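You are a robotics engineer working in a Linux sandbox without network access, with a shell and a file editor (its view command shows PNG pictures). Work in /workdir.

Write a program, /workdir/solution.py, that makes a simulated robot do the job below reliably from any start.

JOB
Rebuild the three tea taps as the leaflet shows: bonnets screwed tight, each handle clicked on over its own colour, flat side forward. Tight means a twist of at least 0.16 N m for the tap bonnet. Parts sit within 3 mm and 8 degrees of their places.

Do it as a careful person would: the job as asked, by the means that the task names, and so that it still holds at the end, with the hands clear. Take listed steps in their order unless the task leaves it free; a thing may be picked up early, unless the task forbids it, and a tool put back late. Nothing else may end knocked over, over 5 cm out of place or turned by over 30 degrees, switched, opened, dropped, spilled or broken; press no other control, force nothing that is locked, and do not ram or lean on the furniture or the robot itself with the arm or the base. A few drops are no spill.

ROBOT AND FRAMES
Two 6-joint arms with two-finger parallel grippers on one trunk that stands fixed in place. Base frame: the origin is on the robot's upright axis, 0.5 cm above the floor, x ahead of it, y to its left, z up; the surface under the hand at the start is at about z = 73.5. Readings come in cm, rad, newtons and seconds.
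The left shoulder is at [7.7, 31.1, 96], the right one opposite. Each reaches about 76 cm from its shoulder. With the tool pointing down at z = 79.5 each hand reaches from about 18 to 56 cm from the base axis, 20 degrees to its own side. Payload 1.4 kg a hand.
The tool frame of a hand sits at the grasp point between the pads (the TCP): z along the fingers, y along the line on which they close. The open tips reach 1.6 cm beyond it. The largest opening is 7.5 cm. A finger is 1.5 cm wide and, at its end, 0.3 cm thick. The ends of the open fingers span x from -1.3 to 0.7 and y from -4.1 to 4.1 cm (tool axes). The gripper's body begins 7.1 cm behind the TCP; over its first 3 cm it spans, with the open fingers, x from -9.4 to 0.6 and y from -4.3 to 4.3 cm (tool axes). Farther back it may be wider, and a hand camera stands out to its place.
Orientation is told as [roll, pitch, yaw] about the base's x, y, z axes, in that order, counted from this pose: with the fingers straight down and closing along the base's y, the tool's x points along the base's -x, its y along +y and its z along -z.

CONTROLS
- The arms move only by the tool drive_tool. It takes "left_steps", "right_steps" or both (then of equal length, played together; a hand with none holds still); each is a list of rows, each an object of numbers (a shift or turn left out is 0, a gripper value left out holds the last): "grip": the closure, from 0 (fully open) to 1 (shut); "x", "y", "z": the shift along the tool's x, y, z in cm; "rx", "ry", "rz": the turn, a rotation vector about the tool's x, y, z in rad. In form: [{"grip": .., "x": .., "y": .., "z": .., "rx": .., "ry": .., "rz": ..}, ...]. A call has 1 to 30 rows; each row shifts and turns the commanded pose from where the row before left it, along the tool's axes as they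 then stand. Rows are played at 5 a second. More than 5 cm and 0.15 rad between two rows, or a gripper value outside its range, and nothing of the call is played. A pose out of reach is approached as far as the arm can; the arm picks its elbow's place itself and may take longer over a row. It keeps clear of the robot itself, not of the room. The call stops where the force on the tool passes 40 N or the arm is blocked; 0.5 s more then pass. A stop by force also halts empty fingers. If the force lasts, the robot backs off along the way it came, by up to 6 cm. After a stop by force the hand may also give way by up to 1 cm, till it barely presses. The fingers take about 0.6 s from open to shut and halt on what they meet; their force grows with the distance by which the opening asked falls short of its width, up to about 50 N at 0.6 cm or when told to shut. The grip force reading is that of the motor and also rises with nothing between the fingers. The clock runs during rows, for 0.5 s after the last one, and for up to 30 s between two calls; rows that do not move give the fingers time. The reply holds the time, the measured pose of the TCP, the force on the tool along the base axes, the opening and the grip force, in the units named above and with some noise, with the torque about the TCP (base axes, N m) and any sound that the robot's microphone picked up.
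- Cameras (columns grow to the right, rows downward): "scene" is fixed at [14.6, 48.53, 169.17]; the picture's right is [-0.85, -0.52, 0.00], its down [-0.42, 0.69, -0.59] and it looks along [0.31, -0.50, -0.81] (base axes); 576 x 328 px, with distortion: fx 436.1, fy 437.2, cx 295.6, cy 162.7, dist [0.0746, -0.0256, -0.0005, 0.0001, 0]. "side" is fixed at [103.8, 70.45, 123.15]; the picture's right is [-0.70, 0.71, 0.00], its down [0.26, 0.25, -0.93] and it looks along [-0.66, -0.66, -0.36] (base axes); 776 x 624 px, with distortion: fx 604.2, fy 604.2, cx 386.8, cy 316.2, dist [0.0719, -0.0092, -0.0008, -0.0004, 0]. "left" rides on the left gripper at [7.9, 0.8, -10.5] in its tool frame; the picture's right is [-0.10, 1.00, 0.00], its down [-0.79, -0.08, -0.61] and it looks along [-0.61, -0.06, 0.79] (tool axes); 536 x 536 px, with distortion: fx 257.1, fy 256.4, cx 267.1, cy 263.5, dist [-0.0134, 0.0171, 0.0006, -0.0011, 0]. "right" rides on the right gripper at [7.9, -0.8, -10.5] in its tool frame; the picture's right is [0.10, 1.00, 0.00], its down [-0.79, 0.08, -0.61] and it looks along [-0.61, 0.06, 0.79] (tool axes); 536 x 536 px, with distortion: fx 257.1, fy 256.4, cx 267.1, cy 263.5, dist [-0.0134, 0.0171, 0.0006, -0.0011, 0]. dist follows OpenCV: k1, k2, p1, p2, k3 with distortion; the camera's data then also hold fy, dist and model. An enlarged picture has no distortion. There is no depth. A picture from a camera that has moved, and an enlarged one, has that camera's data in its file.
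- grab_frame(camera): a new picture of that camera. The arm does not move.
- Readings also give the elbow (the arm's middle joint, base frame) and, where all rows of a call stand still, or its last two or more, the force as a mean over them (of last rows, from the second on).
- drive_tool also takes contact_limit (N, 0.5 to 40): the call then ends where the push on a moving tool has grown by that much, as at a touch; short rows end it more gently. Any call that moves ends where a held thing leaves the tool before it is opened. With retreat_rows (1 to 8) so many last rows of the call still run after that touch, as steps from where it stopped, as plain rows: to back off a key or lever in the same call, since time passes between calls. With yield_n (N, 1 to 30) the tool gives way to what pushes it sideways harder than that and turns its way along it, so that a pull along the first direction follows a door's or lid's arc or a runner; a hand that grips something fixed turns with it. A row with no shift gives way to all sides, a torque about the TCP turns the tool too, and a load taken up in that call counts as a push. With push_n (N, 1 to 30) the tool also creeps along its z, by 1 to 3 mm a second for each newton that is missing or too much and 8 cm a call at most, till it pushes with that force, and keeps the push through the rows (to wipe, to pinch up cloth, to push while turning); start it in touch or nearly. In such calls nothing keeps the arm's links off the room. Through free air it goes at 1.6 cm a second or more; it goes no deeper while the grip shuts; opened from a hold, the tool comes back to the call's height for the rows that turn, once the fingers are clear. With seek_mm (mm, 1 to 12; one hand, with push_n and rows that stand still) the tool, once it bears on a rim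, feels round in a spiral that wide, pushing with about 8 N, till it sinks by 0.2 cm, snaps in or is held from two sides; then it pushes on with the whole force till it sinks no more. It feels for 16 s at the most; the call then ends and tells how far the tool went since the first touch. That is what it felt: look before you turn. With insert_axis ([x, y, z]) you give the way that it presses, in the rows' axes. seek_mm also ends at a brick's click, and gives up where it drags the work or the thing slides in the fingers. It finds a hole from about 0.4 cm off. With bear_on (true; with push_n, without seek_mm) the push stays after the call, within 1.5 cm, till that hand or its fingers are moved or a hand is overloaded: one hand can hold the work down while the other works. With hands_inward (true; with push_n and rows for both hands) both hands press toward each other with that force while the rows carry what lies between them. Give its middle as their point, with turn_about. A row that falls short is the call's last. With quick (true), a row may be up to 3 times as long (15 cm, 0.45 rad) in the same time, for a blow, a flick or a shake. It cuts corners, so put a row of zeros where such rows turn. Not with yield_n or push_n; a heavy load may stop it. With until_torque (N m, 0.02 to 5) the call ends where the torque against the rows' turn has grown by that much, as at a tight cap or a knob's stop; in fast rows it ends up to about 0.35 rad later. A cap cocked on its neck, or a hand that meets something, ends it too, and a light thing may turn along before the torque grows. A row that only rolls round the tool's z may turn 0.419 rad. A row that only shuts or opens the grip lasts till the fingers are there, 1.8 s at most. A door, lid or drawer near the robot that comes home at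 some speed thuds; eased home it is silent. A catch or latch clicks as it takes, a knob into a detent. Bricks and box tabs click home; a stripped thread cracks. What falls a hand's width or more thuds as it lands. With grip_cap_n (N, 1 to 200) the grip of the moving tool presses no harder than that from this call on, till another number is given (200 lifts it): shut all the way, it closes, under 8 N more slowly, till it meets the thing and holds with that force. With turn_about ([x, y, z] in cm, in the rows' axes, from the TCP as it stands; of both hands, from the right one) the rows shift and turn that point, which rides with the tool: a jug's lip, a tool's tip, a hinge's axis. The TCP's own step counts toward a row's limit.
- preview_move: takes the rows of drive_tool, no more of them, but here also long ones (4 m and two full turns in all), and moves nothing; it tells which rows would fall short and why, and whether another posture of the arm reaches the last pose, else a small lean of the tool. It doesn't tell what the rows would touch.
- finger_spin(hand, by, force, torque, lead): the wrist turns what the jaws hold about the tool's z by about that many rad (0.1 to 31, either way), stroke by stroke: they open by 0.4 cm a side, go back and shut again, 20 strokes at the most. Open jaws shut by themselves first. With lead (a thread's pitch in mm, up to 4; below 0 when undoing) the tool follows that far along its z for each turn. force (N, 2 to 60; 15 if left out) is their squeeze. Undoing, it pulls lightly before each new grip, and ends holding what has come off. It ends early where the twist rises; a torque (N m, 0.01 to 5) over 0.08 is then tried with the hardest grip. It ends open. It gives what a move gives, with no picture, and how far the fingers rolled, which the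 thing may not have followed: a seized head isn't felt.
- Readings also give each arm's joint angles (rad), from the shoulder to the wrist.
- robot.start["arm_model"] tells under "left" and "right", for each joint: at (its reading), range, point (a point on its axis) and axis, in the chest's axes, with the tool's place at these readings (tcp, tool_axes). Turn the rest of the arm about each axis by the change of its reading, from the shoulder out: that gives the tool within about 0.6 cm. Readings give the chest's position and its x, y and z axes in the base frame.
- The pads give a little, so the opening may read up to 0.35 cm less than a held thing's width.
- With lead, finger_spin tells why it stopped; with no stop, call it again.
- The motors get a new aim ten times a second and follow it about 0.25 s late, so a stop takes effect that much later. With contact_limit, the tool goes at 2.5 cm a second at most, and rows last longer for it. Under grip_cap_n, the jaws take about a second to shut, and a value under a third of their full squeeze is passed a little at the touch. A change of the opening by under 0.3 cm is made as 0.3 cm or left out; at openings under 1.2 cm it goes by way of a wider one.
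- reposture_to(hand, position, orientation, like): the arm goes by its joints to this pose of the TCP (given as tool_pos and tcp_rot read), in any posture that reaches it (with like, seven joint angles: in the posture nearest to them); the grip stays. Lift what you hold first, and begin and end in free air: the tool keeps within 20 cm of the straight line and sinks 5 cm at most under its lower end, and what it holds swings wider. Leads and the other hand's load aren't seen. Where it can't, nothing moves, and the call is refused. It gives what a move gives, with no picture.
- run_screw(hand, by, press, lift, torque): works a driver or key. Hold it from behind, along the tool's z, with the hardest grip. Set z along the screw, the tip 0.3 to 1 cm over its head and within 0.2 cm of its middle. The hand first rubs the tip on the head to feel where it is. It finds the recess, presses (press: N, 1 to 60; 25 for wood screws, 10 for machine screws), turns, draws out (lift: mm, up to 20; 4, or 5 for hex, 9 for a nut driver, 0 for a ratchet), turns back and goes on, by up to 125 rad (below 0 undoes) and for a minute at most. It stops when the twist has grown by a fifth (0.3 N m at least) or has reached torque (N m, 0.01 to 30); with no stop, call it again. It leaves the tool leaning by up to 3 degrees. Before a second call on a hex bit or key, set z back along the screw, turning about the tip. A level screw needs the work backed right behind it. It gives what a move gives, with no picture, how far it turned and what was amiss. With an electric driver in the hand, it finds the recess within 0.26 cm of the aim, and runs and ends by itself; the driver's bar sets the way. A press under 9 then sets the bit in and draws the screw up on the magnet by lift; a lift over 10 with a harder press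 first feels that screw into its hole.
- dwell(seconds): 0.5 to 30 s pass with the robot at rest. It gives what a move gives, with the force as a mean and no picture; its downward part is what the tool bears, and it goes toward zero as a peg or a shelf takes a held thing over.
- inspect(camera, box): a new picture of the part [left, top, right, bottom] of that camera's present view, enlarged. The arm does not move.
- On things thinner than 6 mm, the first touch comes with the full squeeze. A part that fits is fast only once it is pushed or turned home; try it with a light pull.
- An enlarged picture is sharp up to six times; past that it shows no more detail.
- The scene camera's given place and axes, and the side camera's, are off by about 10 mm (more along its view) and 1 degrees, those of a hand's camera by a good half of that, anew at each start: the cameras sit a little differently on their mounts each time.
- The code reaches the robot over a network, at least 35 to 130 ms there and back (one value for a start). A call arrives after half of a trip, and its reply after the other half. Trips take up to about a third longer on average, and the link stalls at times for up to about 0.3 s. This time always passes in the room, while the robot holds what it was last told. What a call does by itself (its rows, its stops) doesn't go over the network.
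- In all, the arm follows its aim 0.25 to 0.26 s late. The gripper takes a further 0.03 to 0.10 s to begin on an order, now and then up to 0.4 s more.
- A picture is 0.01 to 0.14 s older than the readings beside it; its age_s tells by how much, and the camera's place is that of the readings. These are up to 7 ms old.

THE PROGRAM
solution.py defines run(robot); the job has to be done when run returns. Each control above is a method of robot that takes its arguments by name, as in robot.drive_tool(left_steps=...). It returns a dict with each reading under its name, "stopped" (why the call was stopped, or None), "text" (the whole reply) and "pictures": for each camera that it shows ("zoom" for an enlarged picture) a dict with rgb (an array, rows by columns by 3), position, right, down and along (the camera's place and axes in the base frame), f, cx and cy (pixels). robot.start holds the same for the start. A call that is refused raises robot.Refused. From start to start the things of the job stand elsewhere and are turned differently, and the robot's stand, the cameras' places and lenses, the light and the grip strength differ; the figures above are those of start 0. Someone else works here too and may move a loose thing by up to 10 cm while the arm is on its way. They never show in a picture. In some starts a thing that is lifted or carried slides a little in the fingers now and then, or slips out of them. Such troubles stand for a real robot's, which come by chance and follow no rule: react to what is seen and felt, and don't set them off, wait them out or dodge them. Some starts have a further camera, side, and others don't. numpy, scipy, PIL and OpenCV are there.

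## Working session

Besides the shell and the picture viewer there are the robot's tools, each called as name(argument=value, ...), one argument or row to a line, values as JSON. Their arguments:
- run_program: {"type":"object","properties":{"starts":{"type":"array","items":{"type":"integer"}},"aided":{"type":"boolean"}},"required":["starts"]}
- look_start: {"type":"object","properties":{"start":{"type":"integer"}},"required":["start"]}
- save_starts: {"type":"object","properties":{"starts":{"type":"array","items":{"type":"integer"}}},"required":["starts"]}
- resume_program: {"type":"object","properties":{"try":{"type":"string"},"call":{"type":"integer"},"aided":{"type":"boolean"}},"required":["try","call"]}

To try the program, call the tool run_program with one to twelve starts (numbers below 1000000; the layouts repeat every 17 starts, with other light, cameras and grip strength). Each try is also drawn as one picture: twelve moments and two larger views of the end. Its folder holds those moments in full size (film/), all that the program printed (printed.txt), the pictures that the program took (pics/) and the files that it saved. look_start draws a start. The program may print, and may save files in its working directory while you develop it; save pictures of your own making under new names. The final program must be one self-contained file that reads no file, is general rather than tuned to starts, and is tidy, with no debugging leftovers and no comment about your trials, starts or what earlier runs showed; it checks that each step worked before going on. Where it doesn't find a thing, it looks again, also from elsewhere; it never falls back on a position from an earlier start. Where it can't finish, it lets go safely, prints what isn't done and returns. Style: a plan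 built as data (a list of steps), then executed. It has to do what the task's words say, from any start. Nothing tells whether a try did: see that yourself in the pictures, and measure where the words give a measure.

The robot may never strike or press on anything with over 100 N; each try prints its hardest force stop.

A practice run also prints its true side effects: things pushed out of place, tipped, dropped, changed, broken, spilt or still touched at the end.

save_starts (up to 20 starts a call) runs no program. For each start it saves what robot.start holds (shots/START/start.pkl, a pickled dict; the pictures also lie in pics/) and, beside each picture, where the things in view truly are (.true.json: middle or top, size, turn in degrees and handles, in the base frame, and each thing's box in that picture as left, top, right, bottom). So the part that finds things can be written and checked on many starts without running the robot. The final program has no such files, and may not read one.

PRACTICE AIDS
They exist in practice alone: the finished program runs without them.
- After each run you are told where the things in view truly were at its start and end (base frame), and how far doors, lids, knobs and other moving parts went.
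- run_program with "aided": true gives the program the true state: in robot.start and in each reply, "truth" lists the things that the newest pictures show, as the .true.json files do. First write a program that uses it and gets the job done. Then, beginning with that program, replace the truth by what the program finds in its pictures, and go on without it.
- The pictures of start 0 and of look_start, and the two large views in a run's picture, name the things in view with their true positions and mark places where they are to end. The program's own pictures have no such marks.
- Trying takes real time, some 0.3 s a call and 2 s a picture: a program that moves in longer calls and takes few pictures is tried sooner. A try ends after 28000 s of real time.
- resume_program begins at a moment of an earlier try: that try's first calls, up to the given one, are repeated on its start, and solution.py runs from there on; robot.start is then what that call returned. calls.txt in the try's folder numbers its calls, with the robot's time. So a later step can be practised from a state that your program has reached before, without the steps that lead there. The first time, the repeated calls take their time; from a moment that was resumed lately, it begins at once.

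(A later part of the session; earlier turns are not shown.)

run_program(
  starts=[336,337,338,339,340,341,342,343,344,345,346,347],
  aided=true,
)

```text
start 336: the program ran to its end; ended at 1721 s after 1528 calls; force stops 0; side effects: none; picture: runs/040_start336/film.png
truly, at the start (base frame, cm): rubber seat plug middle [47.9, 24.7, 75.6], turned -61.0 degrees; white stem middle [53.2, 27.6, 76.2], turned -61.0 degrees; steel spring middle [58.4, 30.6, 75.6], turned -61.0 degrees; rubber seat plug middle [50.6, 19.9, 75.6], turned -61.0 degrees; white stem middle [55.8, 22.8, 76.2], turned -61.0 degrees; steel spring middle [61.1, 25.8, 75.6], turned -61.0 degrees; rubber seat plug middle [53.3, 15.1, 75.6], turned -61.0 degrees; white stem middle [58.5, 18.0, 76.2], turned -61.0 degrees; steel spring middle [63.8, 21.0, 75.6], turned -61.0 degrees; tap bonnet middle [52.0, -22.4, 75.7], turned -89.0 degrees; red tap handle middle [61.7, -27.7, 77.4], turned -89.0 degrees; tap bonnet middle [52.2, -27.9, 75.7], turned -89.0 degrees; yellow tap handle middle [61.8, -33.2, 77.4], turned -89.0 degrees; tap bonnet middle [52.3, -33.4, 75.7], turned -89.0 degrees; green tap handle middle [61.5, -22.2, 77.4], turned -89.0 degrees; kitchen roll middle [62.3, 45.3, 84.9], turned -91.0 degrees
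truly, at the end (base frame, cm): rubber seat plug middle [52.2, 5.0, 81.4], turned -82.0 degrees; white stem middle [52.0, -4.5, 84.0], turned -91.0 degrees; steel spring middle [51.7, -13.9, 83.7], turned -111.0 degrees; rubber seat plug middle [51.9, -4.5, 81.4], turned -79.0 degrees; white stem middle [52.1, 5.0, 84.0], turned -95.0 degrees; steel spring middle [51.9, -4.6, 83.7], turned -121.0 degrees; white stem middle [51.7, -14.0, 84.0], turned -88.0 degrees; steel spring middle [52.0, 5.0, 83.7], turned -111.0 degrees; tap bonnet middle [51.8, -14.0, 83.7], turned -71.0 degrees; red tap handle middle [52.1, 5.0, 88.4], turned -90.0 degrees; tap bonnet middle [52.1, 5.0, 83.7], turned -54.0 degrees; yellow tap handle middle [51.9, -4.5, 88.4], turned -91.0 degrees; tap bonnet middle [51.9, -4.5, 83.7], turned -46.0 degrees; green tap handle middle [51.8, -14.0, 88.4], turned -91.0 degrees; kitchen roll middle [62.3, 45.3, 84.9], turned -91.0 degrees; blue peg board middle [57.0, -27.8, 74.3], turned -89.0 degrees

start 337: the program ran to its end; ended at 1673 s after 1470 calls; force stops 0; side effects: none; picture: runs/040_start337/film.png
truly, at the start (base frame, cm): rubber seat plug middle [40.7, 32.8, 75.4], turned -47.0 degrees; white stem middle [45.1, 36.9, 76.0], turned -47.0 degrees; steel spring middle [49.5, 41.0, 75.4], turned -47.0 degrees; rubber seat plug middle [44.4, 28.8, 75.4], turned -47.0 degrees; white stem middle [48.8, 32.9, 76.0], turned -47.0 degrees; steel spring middle [53.2, 36.9, 75.4], turned -47.0 degrees; rubber seat plug middle [48.2, 24.7, 75.4], turned -47.0 degrees; white stem middle [52.6, 28.8, 76.0], turned -47.0 degrees; steel spring middle [57.0, 32.9, 75.4], turned -47.0 degrees; tap bonnet middle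 [50.2, -17.7, 75.5], turned -100.0 degrees; red tap handle middle [58.7, -24.7, 77.2], turned -100.0 degrees; tap bonnet middle [49.3, -23.1, 75.5], turned -100.0 degrees; yellow tap handle middle [57.8, -30.1, 77.2], turned -100.0 degrees; tap bonnet middle [48.4, -28.5, 75.5], turned -100.0 degrees; green tap handle middle [59.6, -19.3, 77.2], turned -100.0 degrees; kitchen roll middle [55.6, 54.0, 84.7], turned -84.0 degrees
truly, at the end (base frame, cm): rubber seat plug middle [50.5, 12.7, 81.2], turned -74.0 degrees; white stem middle [50.5, 12.7, 83.8], turned -84.0 degrees; steel spring middle [50.5, 12.7, 83.5], turned -124.0 degrees; rubber seat plug middle [51.5, 3.2, 81.2], turned -71.0 degrees; white stem middle [51.5, 3.2, 83.8], turned -95.0 degrees; steel spring middle [52.5, -6.1, 83.5], turned -114.0 degrees; rubber seat plug middle [52.5, -6.2, 81.2], turned -72.0 degrees; white stem middle [52.5, -6.2, 83.8], turned -83.0 degrees; steel spring middle [51.4, 3.3, 83.5], turned -123.0 degrees; tap bonnet middle [50.5, 12.7, 83.5], turned -85.0 degrees; red tap handle middle [50.5, 12.7, 88.3], turned -84.0 degrees; tap bonnet middle [52.5, -6.2, 83.5], turned -74.0 degrees; yellow tap handle middle [51.5, 3.3, 88.3], turned -84.0 degrees; tap bonnet middle [51.5, 3.3, 83.5], turned -83.0 degrees; green tap handle middle [52.5, -6.2, 88.3], turned -84.0 degrees; blue drain board middle [48.8, 32.8, 73.8], turned -47.0 degrees

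start 338: the program ran to its end; ended at 1900 s after 1645 calls; force stops 0; side effects: none; picture: runs/040_start338/film.png
truly, at the start (base frame, cm): rubber seat plug middle [50.6, 37.0, 76.6], turned -117.0 degrees; white stem middle [55.9, 34.2, 77.2], turned -117.0 degrees; steel spring middle [61.3, 31.5, 76.6], turned -117.0 degrees; rubber seat plug middle [48.1, 32.1, 76.6], turned -117.0 degrees; white stem middle [53.4, 29.3, 77.2], turned -117.0 degrees; steel spring middle [58.7, 26.6, 76.6], turned -117.0 degrees; rubber seat plug middle [45.6, 27.2, 76.6], turned -117.0 degrees; white stem middle [50.9, 24.5, 77.2], turned -117.0 degrees; steel spring middle [56.2, 21.7, 76.6], turned -117.0 degrees; tap bonnet middle [55.4, -23.4, 76.7], turned -93.0 degrees; red tap handle middle [64.7, -29.3, 78.4], turned -93.0 degrees; tap bonnet middle [55.2, -28.9, 76.7], turned -93.0 degrees; yellow tap handle middle [64.4, -34.8, 78.4], turned -93.0 degrees; tap bonnet middle [55.0, -34.4, 76.7], turned -93.0 degrees; green tap handle middle [64.9, -23.8, 78.4], turned -93.0 degrees; kitchen roll middle [56.7, 49.9, 85.9], turned -86.0 degrees
truly, at the end (base frame, cm): rubber seat plug middle [50.8, -10.0, 82.4], turned 163.0 degrees; white stem middle [36.4, 16.9, 75.1], turned -110.0 degrees; steel spring middle [36.6, -10.0, 75.2], turned -123.0 degrees; rubber seat plug middle [50.3, -0.6, 82.4], turned -157.0 degrees; white stem middle [50.9, -10.0, 85.0], turned -164.0 degrees; steel spring middle [50.8, -10.0, 84.7], turned -155.0 degrees; rubber seat plug middle [49.7, 8.9, 82.4], turned -138.0 degrees; white stem middle [50.3, -0.6, 85.0], turned -146.0 degrees; steel spring middle [50.3, -0.6, 84.7], turned -146.0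 degrees; tap bonnet middle [50.3, -0.6, 84.7], turned -66.0 degrees; red tap handle middle [49.7, 8.9, 89.4], turned -86.0 degrees; tap bonnet middle [50.8, -10.1, 84.7], turned -21.0 degrees; yellow tap handle middle [50.3, -0.6, 89.4], turned -86.0 degrees; tap bonnet middle [49.7, 8.9, 84.7], turned -35.0 degrees; green tap handle middle [50.8, -10.1, 89.4], turned -87.0 degrees; kitchen roll middle [56.7, 49.9, 85.9], turned -86.0 degrees

start 339: the program ran to its end; ended at 1676 s after 1528 calls; force stops 0; side effects: none; picture: runs/040_start339/film.png
truly, at the start (base frame, cm): rubber seat plug middle [49.3, 36.0, 77.0], turned -99.0 degrees; white stem middle [55.2, 35.1, 77.6], turned -99.0 degrees; steel spring middle [61.1, 34.2, 77.0], turned -99.0 degrees; rubber seat plug middle [48.4, 30.6, 77.0], turned -99.0 degrees; white stem middle [54.4, 29.7, 77.6], turned -99.0 degrees; steel spring middle [60.3, 28.8, 77.0], turned -99.0 degrees; rubber seat plug middle [47.6, 25.1, 77.0], turned -99.0 degrees; white stem middle [53.5, 24.2, 77.6], turned -99.0 degrees; steel spring middle [59.5, 23.3, 77.0], turned -99.0 degrees; tap bonnet middle [46.0, -23.1, 77.1], turned -83.0 degrees; red tap handle middle [56.1, -27.3, 78.8], turned -83.0 degrees; tap bonnet middle [46.7, -28.5, 77.1], turned -83.0 degrees; yellow tap handle middle [56.8, -32.8, 78.8], turned -83.0 degrees; tap bonnet middle [47.4, -34.0, 77.1], turned -83.0 degrees; green tap handle middle [55.4, -21.9, 78.8], turned -83.0 degrees; kitchen roll middle [58.3, 50.9, 86.3], turned -87.0 degrees
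truly, at the end (base frame, cm): rubber seat plug middle [52.1, -9.0, 82.8], turned -165.0 degrees; white stem middle [52.1, -9.1, 85.4], turned -153.0 degrees; steel spring middle [51.0, 9.9, 85.1], turned -108.0 degrees; rubber seat plug middle [51.6, 0.4, 82.8], turned -138.0 degrees; white stem middle [51.6, 0.5, 85.4], turned -138.0 degrees; steel spring middle [52.2, -9.0, 85.1], turned -147.0 degrees; rubber seat plug middle [51.1, 9.9, 82.8], turned -133.0 degrees; white stem middle [51.1, 9.9, 85.4], turned -117.0 degrees; steel spring middle [51.5, 0.5, 85.1], turned -128.0 degrees; tap bonnet middle [52.1, -9.0, 85.1], turned -79.0 degrees; red tap handle middle [51.1, 9.9, 89.8], turned -87.0 degrees; tap bonnet middle [51.6, 0.4, 85.1], turned -83.0 degrees; yellow tap handle middle [51.6, 0.4, 89.8], turned -87.0 degrees; tap bonnet middle [51.1, 9.9, 85.1], turned -39.0 degrees; green tap handle middle [52.1, -9.0, 89.8], turned -87.0 degrees; blue peg board middle [51.6, -27.9, 75.7], turned -83.0 degrees

start 340: the program ran to its end; ended at 1692 s after 1581 calls; force stops 0; side effects: none; picture: runs/040_start340/film.png
truly, at the start (base frame, cm): rubber seat plug middle [45.0, 25.1, 76.3], turned -89.0 degrees; white stem middle [51.0, 25.2, 76.9], turned -89.0 degrees; steel spring middle [57.0, 25.2, 76.3], turned -89.0 degrees; rubber seat plug middle [45.1, 19.6, 76.3], turned -89.0 degrees; white stem middle [51.1, 19.7, 76.9], turned -89.0 degrees; steel spring middle [57.1, 19.7, 76.3], turned -89.0 degrees; rubber seat plug middle [45.1, 14.1, 76.3], turned -89.0 degrees; white stem middle [51.1, 14.2, 76.9], turned -89.0 degrees; steel spring middle [57.1, 14.2, 76.3], turned -89.0 degrees; tap bonnet middle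 [50.8, -27.1, 76.4], turned -61.0 degrees; red tap handle middle [61.7, -27.3, 78.1], turned -61.0 degrees; tap bonnet middle [53.4, -31.9, 76.4], turned -61.0 degrees; yellow tap handle middle [64.4, -32.1, 78.1], turned -61.0 degrees; tap bonnet middle [56.0, -36.7, 76.4], turned -61.0 degrees; green tap handle middle [59.1, -22.5, 78.1], turned -61.0 degrees; kitchen roll middle [60.6, 46.2, 85.6], turned -91.0 degrees
truly, at the end (base frame, cm): rubber seat plug middle [50.3, -3.7, 82.1], turned -132.0 degrees; white stem middle [50.1, -13.2, 84.7], turned -132.0 degrees; steel spring middle [50.2, -13.2, 84.4], turned -129.0 degrees; rubber seat plug middle [50.4, 5.8, 82.1], turned -100.0 degrees; white stem middle [50.3, -3.7, 84.7], turned -111.0 degrees; steel spring middle [50.3, -3.6, 84.4], turned -122.0 degrees; rubber seat plug middle [50.1, -13.1, 82.1], turned -123.0 degrees; white stem middle [50.4, 5.9, 84.7], turned -101.0 degrees; steel spring middle [50.4, 5.9, 84.4], turned -120.0 degrees; tap bonnet middle [50.4, 5.8, 84.4], turned -20.0 degrees; red tap handle middle [50.4, 5.8, 89.2], turned -90.0 degrees; tap bonnet middle [50.3, -3.7, 84.4], turned -30.0 degrees; yellow tap handle middle [50.3, -3.7, 89.2], turned -92.0 degrees; tap bonnet middle [50.1, -13.2, 84.4], turned -71.0 degrees; green tap handle middle [50.1, -13.2, 89.2], turned -91.0 degrees; kitchen roll middle [60.6, 46.2, 85.6], turned -91.0 degrees

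start 341: the program ran to its end; ended at 1907 s after 1718 calls; force stops 0; side effects: none; picture: runs/040_start341/film.png
truly, at the start (base frame, cm): rubber seat plug middle [46.1, 24.6, 76.5], turned -95.0 degrees; white stem middle [52.1, 24.1, 77.1], turned -95.0 degrees; steel spring middle [58.0, 23.5, 76.5], turned -95.0 degrees; rubber seat plug middle [45.6, 19.2, 76.5], turned -95.0 degrees; white stem middle [51.5, 18.6, 77.1], turned -95.0 degrees; steel spring middle [57.5, 18.0, 76.5], turned -95.0 degrees; rubber seat plug middle [45.0, 13.7, 76.5], turned -95.0 degrees; white stem middle [51.0, 13.1, 77.1], turned -95.0 degrees; steel spring middle [57.0, 12.6, 76.5], turned -95.0 degrees; tap bonnet middle [39.4, -31.0, 76.6], turned -115.0 degrees; red tap handle middle [45.7, -40.0, 78.3], turned -115.0 degrees; tap bonnet middle [37.1, -36.0, 76.6], turned -115.0 degrees; yellow tap handle middle [43.3, -45.0, 78.3], turned -115.0 degrees; tap bonnet middle [34.7, -41.0, 76.6], turned -115.0 degrees; green tap handle middle [48.0, -35.0, 78.3], turned -115.0 degrees; blue peg board middle [41.6, -38.1, 75.2], turned -115.0 degrees
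truly, at the end (base frame, cm): rubber seat plug middle [50.8, -8.5, 82.3], turned -126.0 degrees; white stem middle [50.8, -8.5, 84.9], turned -137.0 degrees; steel spring middle [49.6, -18.0, 84.6], turned -159.0 degrees; rubber seat plug middle [51.9, 1.0, 82.3], turned -116.0 degrees; white stem middle [51.9, 1.0, 84.9], turned -114.0 degrees; steel spring middle [50.8, -8.4, 84.6], turned -125.0 degrees; rubber seat plug middle [49.7, -17.9, 82.3], turned -137.0 degrees; white stem middle [49.6, -17.9, 84.9], turned -125.0 degrees; steel spring middle [52.0, 1.0, 84.6], turned -115.0 degrees; tap bonnet middle [52.0, 1.0, 84.6], turned -54.0 degrees; red tap handle middle [52.0, 1.0, 89.4], turned -96.0 degrees; tap bonnet middle [50.8, -8.5, 84.6], turned -27.0 degrees; yellow tap handle middle [50.8, -8.5, 89.4], turned -97.0 degrees; tap bonnet middle [49.7, -17.9, 84.6], turned -64.0 degrees; green tap handle middle [49.7, -17.9, 89.4], turned -97.0 degrees; blue peg board middle [41.6, -38.1, 75.2], turned -115.0 degrees

start 342: the program ran to its end; ended at 1837 s after 1578 calls; force stops 0; side effects: none; picture: runs/040_start342/film.png
truly, at the start (base frame, cm): rubber seat plug middle [45.9, 28.8, 75.6], turned -92.0 degrees; white stem middle [51.9, 28.6, 76.3], turned -92.0 degrees; steel spring middle [57.9, 28.5, 75.6], turned -92.0 degrees; rubber seat plug middle [45.7, 23.3, 75.6], turned -92.0 degrees; white stem middle [51.7, 23.1, 76.3], turned -92.0 degrees; steel spring middle [57.7, 23.0, 75.6], turned -92.0 degrees; rubber seat plug middle [45.6, 17.8, 75.6], turned -92.0 degrees; white stem middle [51.6, 17.6, 76.3], turned -92.0 degrees; steel spring middle [57.6, 17.5, 75.6], turned -92.0 degrees; tap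 bonnet middle [54.0, -26.3, 75.7], turned -103.0 degrees; red tap handle middle [62.0, -33.8, 77.4], turned -103.0 degrees; tap bonnet middle [52.7, -31.6, 75.7], turned -103.0 degrees; yellow tap handle middle [60.7, -39.1, 77.4], turned -103.0 degrees; tap bonnet middle [51.5, -37.0, 75.7], turned -103.0 degrees; green tap handle middle [63.2, -28.4, 77.4], turned -103.0 degrees; kitchen roll middle [62.8, 43.0, 84.9], turned -93.0 degrees
truly, at the end (base frame, cm): rubber seat plug middle [50.8, -6.5, 81.4], turned -133.0 degrees; white stem middle [50.8, -6.5, 84.1], turned -144.0 degrees; steel spring middle [50.3, -16.0, 83.7], turned -141.0 degrees; rubber seat plug middle [51.4, 3.0, 81.4], turned -113.0 degrees; white stem middle [51.3, 3.0, 84.1], turned -135.0 degrees; rubber seat plug middle [50.4, -16.0, 81.4], turned -134.0 degrees; white stem middle [50.4, -16.0, 84.1], turned -124.0 degrees; tap bonnet middle [50.8, -6.5, 83.8], turned -83.0 degrees; red tap handle middle [51.3, 3.0, 88.5], turned -92.0 degrees; tap bonnet middle [51.3, 3.0, 83.8], turned -53.0 degrees; yellow tap handle middle [50.8, -6.5, 88.5], turned -93.0 degrees; tap bonnet middle [50.4, -16.0, 83.8], turned -72.0 degrees; green tap handle middle [50.4, -16.0, 88.5], turned -93.0 degrees; blue drain board middle [51.6, 23.2, 74.0], turned -92.0 degrees; kitchen roll middle [62.8, 43.0, 84.9], turned -93.0 degrees; blue peg board middle [57.5, -32.7, 74.3], turned -103.0 degrees

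start 343: the program ran to its end; ended at 1923 s after 1621 calls; force stops 0; side effects: none; picture: runs/040_start343/film.png
truly, at the start (base frame, cm): rubber seat plug middle [42.5, 34.6, 76.5], turned -90.0 degrees; white stem middle [48.5, 34.7, 77.1], turned -90.0 degrees; steel spring middle [54.5, 34.7, 76.5], turned -90.0 degrees; rubber seat plug middle [42.5, 29.1, 76.5], turned -90.0 degrees; white stem middle [48.5, 29.2, 77.1], turned -90.0 degrees; steel spring middle [54.5, 29.2, 76.5], turned -90.0 degrees; rubber seat plug middle [42.5, 23.6, 76.5], turned -90.0 degrees; white stem middle [48.5, 23.7, 77.1], turned -90.0 degrees; steel spring middle [54.5, 23.7, 76.5], turned -90.0 degrees; tap bonnet middle [55.1, -22.3, 76.6], turned -52.0 degrees; red tap handle middle [66.0, -20.8, 78.3], turned -52.0 degrees; tap bonnet middle [58.5, -26.7, 76.6], turned -52.0 degrees; yellow tap handle middle [69.3, -25.1, 78.3], turned -52.0 degrees; tap bonnet middle [61.8, -31.0, 76.6], turned -52.0 degrees; green tap handle middle [62.6, -16.5, 78.3], turned -52.0 degrees; kitchen roll middle [53.5, 54.5, 85.8], turned -83.0 degrees
truly, at the end (base frame, cm): rubber seat plug middle [51.3, -5.7, 82.3], turned -161.0 degrees; white stem middle [51.3, -5.7, 84.9], turned -139.0 degrees; steel spring middle [48.9, 13.2, 84.6], turned -104.0 degrees; rubber seat plug middle [50.1, 3.7, 82.3], turned -124.0 degrees; white stem middle [50.2, 3.7, 84.9], turned -125.0 degrees; steel spring middle [51.3, -5.7, 84.6], turned -132.0 degrees; rubber seat plug middle [49.0, 13.1, 82.3], turned -85.0 degrees; white stem middle [49.0, 13.1, 84.9], turned -103.0 degrees; steel spring middle [50.1, 3.7, 84.6], turned -112.0 degrees; tap bonnet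 middle [49.0, 13.1, 84.6], turned -5.0 degrees; red tap handle middle [49.0, 13.1, 89.4], turned -83.0 degrees; tap bonnet middle [50.1, 3.7, 84.6], turned -13.0 degrees; yellow tap handle middle [50.1, 3.7, 89.4], turned -83.0 degrees; tap bonnet middle [51.3, -5.8, 84.6], turned -35.0 degrees; green tap handle middle [51.3, -5.8, 89.4], turned -83.0 degrees; blue drain board middle [48.5, 29.2, 74.9], turned -90.0 degrees

start 344: the program ran to its end; ended at 1759 s after 1502 calls; force stops 0; side effects: none; picture: runs/040_start344/film.png
truly, at the start (base frame, cm): rubber seat plug middle [44.4, 37.3, 75.5], turned -79.0 degrees; white stem middle [50.3, 38.4, 76.1], turned -79.0 degrees; steel spring middle [56.2, 39.6, 75.5], turned -79.0 degrees; rubber seat plug middle [45.5, 31.9, 75.5], turned -79.0 degrees; white stem middle [51.4, 33.0, 76.1], turned -79.0 degrees; steel spring middle [57.2, 34.2, 75.5], turned -79.0 degrees; rubber seat plug middle [46.5, 26.5, 75.5], turned -79.0 degrees; white stem middle [52.4, 27.6, 76.1], turned -79.0 degrees; steel spring middle [58.3, 28.8, 75.5], turned -79.0 degrees; tap bonnet middle [43.3, -18.2, 75.6], turned -71.0 degrees; red tap handle middle [54.0, -20.3, 77.3], turned -71.0 degrees; tap bonnet middle [45.1, -23.4, 75.6], turned -71.0 degrees; yellow tap handle middle [55.9, -25.5, 77.3], turned -71.0 degrees; tap bonnet middle [46.9, -28.6, 75.6], turned -71.0 degrees; green tap handle middle [52.2, -15.1, 77.3], turned -71.0 degrees; kitchen roll middle [54.7, 55.2, 84.8], turned -83.0 degrees
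truly, at the end (base frame, cm): rubber seat plug middle [49.9, 13.9, 81.3], turned -122.0 degrees; white stem middle [49.9, 14.0, 83.9], turned -112.0 degrees; steel spring middle [49.9, 13.9, 83.6], turned -105.0 degrees; rubber seat plug middle [51.0, 4.5, 81.3], turned -112.0 degrees; white stem middle [50.9, 4.5, 83.9], turned -123.0 degrees; steel spring middle [52.1, -5.0, 83.6], turned -133.0 degrees; rubber seat plug middle [52.0, -4.9, 81.3], turned -104.0 degrees; white stem middle [52.0, -5.0, 83.9], turned -124.0 degrees; steel spring middle [51.0, 4.4, 83.6], turned -124.0 degrees; tap bonnet middle [49.9, 13.9, 83.6], turned -34.0 degrees; red tap handle middle [49.9, 13.9, 88.4], turned -84.0 degrees; tap bonnet middle [52.0, -5.0, 83.6], turned -39.0 degrees; yellow tap handle middle [51.0, 4.5, 88.4], turned -84.0 degrees; tap bonnet middle [51.0, 4.5, 83.6], turned 5.0 degrees; green tap handle middle [52.0, -5.0, 88.4], turned -84.0 degrees; blue drain board middle [51.3, 33.0, 73.9], turned -79.0 degrees

start 345: the program ran to its end; ended at 1713 s after 1560 calls; force stops 0; side effects: none; picture: runs/040_start345/film.png
truly, at the start (base frame, cm): rubber seat plug middle [47.6, 31.9, 75.6], turned -85.0 degrees; white stem middle [53.5, 32.4, 76.3], turned -85.0 degrees; steel spring middle [59.5, 33.0, 75.6], turned -85.0 degrees; rubber seat plug middle [48.1, 26.4, 75.6], turned -85.0 degrees; white stem middle [54.0, 27.0, 76.3], turned -85.0 degrees; steel spring middle [60.0, 27.5, 75.6], turned -85.0 degrees; rubber seat plug middle [48.6, 20.9, 75.6], turned -85.0 degrees; white stem middle [54.6, 21.5, 76.3], turned -85.0 degrees; steel spring middle [60.5, 22.1, 75.6], turned -85.0 degrees; tap bonnet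 middle [42.3, -24.4, 75.7], turned -100.0 degrees; red tap handle middle [50.7, -31.4, 77.4], turned -100.0 degrees; tap bonnet middle [41.4, -29.8, 75.7], turned -100.0 degrees; yellow tap handle middle [49.8, -36.8, 77.4], turned -100.0 degrees; tap bonnet middle [40.5, -35.2, 75.7], turned -100.0 degrees; green tap handle middle [51.7, -26.0, 77.4], turned -100.0 degrees; kitchen roll middle [55.3, 48.6, 84.9], turned -87.0 degrees
truly, at the end (base frame, cm): rubber seat plug middle [48.2, 7.6, 81.4], turned -116.0 degrees; white stem middle [48.8, -1.9, 84.1], turned -125.0 degrees; steel spring middle [48.2, 7.5, 83.7], turned -118.0 degrees; rubber seat plug middle [48.8, -1.9, 81.4], turned -116.0 degrees; white stem middle [49.3, -11.4, 84.1], turned -126.0 degrees; steel spring middle [49.4, -11.4, 83.7], turned -125.0 degrees; rubber seat plug middle [49.3, -11.4, 81.4], turned -107.0 degrees; white stem middle [48.2, 7.6, 84.1], turned -108.0 degrees; steel spring middle [48.8, -2.0, 83.7], turned -131.0 degrees; tap bonnet middle [48.2, 7.6, 83.8], turned -92.0 degrees; red tap handle middle [48.2, 7.6, 88.5], turned -86.0 degrees; tap bonnet middle [48.8, -1.9, 83.8], turned -99.0 degrees; yellow tap handle middle [48.8, -1.9, 88.5], turned -87.0 degrees; tap bonnet middle [49.3, -11.4, 83.8], turned -83.0 degrees; green tap handle middle [49.3, -11.4, 88.5], turned -87.0 degrees; blue peg board middle [46.3, -30.6, 74.3], turned -100.0 degrees

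start 346: the program ran to its end; ended at 1814 s after 1529 calls; force stops 0; side effects: none; picture: runs/040_start346/film.png
truly, at the start (base frame, cm): rubber seat plug middle [38.6, 32.7, 76.0], turned -70.0 degrees; white stem middle [44.3, 34.7, 76.7], turned -70.0 degrees; steel spring middle [49.9, 36.7, 76.0], turned -70.0 degrees; rubber seat plug middle [40.4, 27.5, 76.0], turned -70.0 degrees; white stem middle [46.1, 29.5, 76.7], turned -70.0 degrees; steel spring middle [51.7, 31.5, 76.0], turned -70.0 degrees; rubber seat plug middle [42.3, 22.3, 76.0], turned -70.0 degrees; white stem middle [47.9, 24.3, 76.7], turned -70.0 degrees; steel spring middle [53.6, 26.3, 76.0], turned -70.0 degrees; tap bonnet middle [44.8, -21.1, 76.1], turned -93.0 degrees; red tap handle middle [54.0, -27.0, 77.8], turned -93.0 degrees; tap bonnet middle [44.5, -26.6, 76.1], turned -93.0 degrees; yellow tap handle middle [53.8, -32.5, 77.8], turned -93.0 degrees; tap bonnet middle [44.3, -32.1, 76.1], turned -93.0 degrees; green tap handle middle [54.3, -21.5, 77.8], turned -93.0 degrees; kitchen roll middle [55.3, 50.3, 85.3], turned -87.0 degrees
truly, at the end (base frame, cm): rubber seat plug middle [48.0, 9.4, 81.8], turned -107.0 degrees; white stem middle [48.1, 9.4, 84.5], turned -104.0 degrees; steel spring middle [48.0, 9.4, 84.1], turned -138.0 degrees; rubber seat plug middle [48.6, -0.1, 81.8], turned -97.0 degrees; white stem middle [48.6, -0.1, 84.5], turned -107.0 degrees; steel spring middle [49.1, -9.6, 84.1], turned -138.0 degrees; rubber seat plug middle [49.1, -9.6, 81.8], turned -91.0 degrees; white stem middle [49.1, -9.6, 84.5], turned -109.0 degrees; tap bonnet middle [48.1, 9.4, 84.2], turned -93.0 degrees; red tap handle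 middle [48.1, 9.4, 88.9], turned -86.0 degrees; tap bonnet middle [48.6, -0.1, 84.2], turned -87.0 degrees; yellow tap handle middle [48.6, -0.1, 88.9], turned -87.0 degrees; tap bonnet middle [49.1, -9.6, 84.2], turned -69.0 degrees; green tap handle middle [49.1, -9.6, 88.9], turned -87.0 degrees; blue drain board middle [46.1, 29.5, 74.4], turned -70.0 degrees; kitchen roll middle [55.3, 50.3, 85.3], turned -87.0 degrees

start 347: the program ran to its end; ended at 1764 s after 1503 calls; force stops 0; side effects: none; picture: runs/040_start347/film.png
truly, at the start (base frame, cm): rubber seat plug middle [34.0, 33.2, 76.7], turned -86.0 degrees; white stem middle [40.0, 33.6, 77.4], turned -86.0 degrees; steel spring middle [45.9, 34.1, 76.7], turned -86.0 degrees; rubber seat plug middle [34.4, 27.7, 76.7], turned -86.0 degrees; white stem middle [40.4, 28.2, 77.4], turned -86.0 degrees; steel spring middle [46.3, 28.6, 76.7], turned -86.0 degrees; rubber seat plug middle [34.8, 22.2, 76.7], turned -86.0 degrees; white stem middle [40.8, 22.7, 77.4], turned -86.0 degrees; steel spring middle [46.7, 23.1, 76.7], turned -86.0 degrees; tap bonnet middle [51.5, -17.7, 76.8], turned -82.0 degrees; red tap handle middle [61.7, -21.8, 78.5], turned -82.0 degrees; tap bonnet middle [52.3, -23.2, 76.8], turned -82.0 degrees; yellow tap handle middle [62.5, -27.3, 78.5], turned -82.0 degrees; tap bonnet middle [53.1, -28.6, 76.8], turned -82.0 degrees; green tap handle middle [60.9, -16.4, 78.5], turned -82.0 degrees; blue drain board middle [40.4, 28.2, 75.1], turned -86.0 degrees
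truly, at the end (base frame, cm): rubber seat plug middle [52.6, 1.6, 82.5], turned 161.0 degrees; white stem middle [51.7, 11.0, 85.2], turned -117.0 degrees; steel spring middle [51.7, 11.0, 84.8], turned -155.0 degrees; rubber seat plug middle [51.7, 11.0, 82.5], turned -85.0 degrees; white stem middle [52.5, 1.6, 85.2], turned -125.0 degrees; steel spring middle [52.5, 1.6, 84.8], turned -114.0 degrees; rubber seat plug middle [53.3, -7.8, 82.5], turned -130.0 degrees; white stem middle [53.3, -7.9, 85.2], turned -61.0 degrees; steel spring middle [53.3, -7.9, 84.8], turned -114.0 degrees; tap bonnet middle [53.3, -7.9, 84.9], turned -76.0 degrees; red tap handle middle [51.7, 11.0, 89.6], turned -85.0 degrees; tap bonnet middle [52.5, 1.6, 84.9], turned -58.0 degrees; yellow tap handle middle [52.5, 1.6, 89.6], turned -85.0 degrees; tap bonnet middle [51.7, 11.0, 84.9], turned -44.0 degrees; green tap handle middle [53.3, -7.9, 89.6], turned -85.0 degrees; blue drain board middle [40.4, 28.2, 75.1], turned -86.0 degrees
```

```bash
cd /workdir; python3 dev/rec.py '040_*' 700; cat runs/040_start338/printed.txt; grep -n "!!\|^STEP" runs/040_start338/out.txt | sed -n 10,60p; cat dev/track.py | head -20; cat dev/st.sh
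```

```text
== 336
121 fit plug r: <126 plug not where> ?plu [1@140 .75 175°] l0/28/0.1
== 337
== 338
660 fit bonnet r: <744 bonnet has moved fingers> LAY1.4/0/0 <753 right arm does not reach that far> LAY1.4/0/0 r11/38/0.4
== 339
111 fit plug r: <116 plug not where> ?plu [1@130 .82 179°] l2/23/0.1
== 340
== 341
742 fit bonnet r: <750 bonnet not where> ?bon [1@770 .70 0°] r9/33/0.3
== 342
606 fit spring r: <611 spring not where> ?spr [1@625 .49 3°] l8/28/0.4
== 343
1106 fit bonnet g: <1115 bonnet not where> ?bon [4@1142 .58 1°] r11/28/0.1
== 344
== 345
518 fit spring y: <523 spring not where> ?spr [1@541 .52 5°] l8/33/0.5
== 346
609 fit bonnet r: <623 bonnet slipped out fingers> ?bon [1@641 .52 2°] r9/33/0.5
== 347
20 fit plug g: <25 plug not where> ?plu [1@41 .82 0°] r2/43/0.6
347:STEP 9 call 377 fit stem red attempt 0
382:STEP 10 call 417 fit spring green attempt 0
514:STEP 11 call 533 fit spring yellow attempt 0
569:STEP 12 call 591 fit spring red attempt 0
631:STEP 13 call 660 fit bonnet red attempt 0
690:STEP 13 call 745 fit bonnet red attempt 1
696:STEP 13 call 754 fit bonnet red attempt 2
754:STEP 14 call 830 tighten bonnet red attempt 0
859:STEP 15 call 978 fit bonnet yellow attempt 0
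910:STEP 16 call 1039 tighten bonnet yellow attempt 0
1017:STEP 17 call 1187 fit bonnet green attempt 0
1065:STEP 18 call 1243 tighten bonnet green attempt 0
1173:STEP 19 call 1396 fit handle red attempt 0
1212:STEP 20 call 1439 click handle red attempt 0
1233:   !! 1464 1721.60 None snap
1239:STEP 21 call 1471 fit handle yellow attempt 0
1282:STEP 22 call 1531 click handle yellow attempt 0
1301:   !! 1550 1807.20 None snap
1307:STEP 23 call 1557 fit handle green attempt 0
1344:STEP 24 call 1604 click handle green attempt 0
1363:   !! 1624 1877.50 None snap
"""track.py RUN first last name... : true places (stand frame of the moving hand) of parts near the pads"""
import sys;sys.path.insert(0,'/workdir/dev')
from v import *
L=log(sys.argv[1]);a,b=int(sys.argv[2]),int(sys.argv[3]);pl={}
for i,e in enumerate(L[:b+1]):
    if e['kind']=='pic' and 'stand' in e['places']: pl[e['side']]=e['places']['stand']
    if i<a or e['kind']=='scene': continue
    T=(e.get('truth') or e.get('r',{}).get('truth') or []);S=inv(pl[e['side']]);pad=carry(e['read']@e['skew'],(-.1,0,1.25))
    s='%d %s pad %s'%(i,e['kind'][0],carry(S,pad).round(2))
    if e['kind']=='move': r=e['r'];s+=' w%.2f F%s t%.1f'%(r[e['side']+'_grip_width'],np.round(r[e['side']+'_ft_force']).astype(int),r['time'])
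    for t in T:
        if any(n in t['name'] for n in sys.argv[4:]) and norm(pad-t['centre'])<8: s+=' | %s %s %s'%(t['name'].split()[-1][:3],np.array(t['centre']),t['tilt'])
    print(re.sub(' +',' ',s))
#!/bin/bash
# st.sh RUN first last: story of the steps that begin in this range of calls
awk -v a=$2 -v b=$3 '/^STEP/{on=($4>=a&&$4<=b)} on' /workdir/runs/$1/out.txt | grep -v "look\|servo\|  lower\|SCAN\| tw \| push " | sed 's/  */ /g' | cut -c1-${4:-110} | awk '/ease/{e=$0;n++;next} {if(e){print n" x"e;e="";n=0};print}'
```

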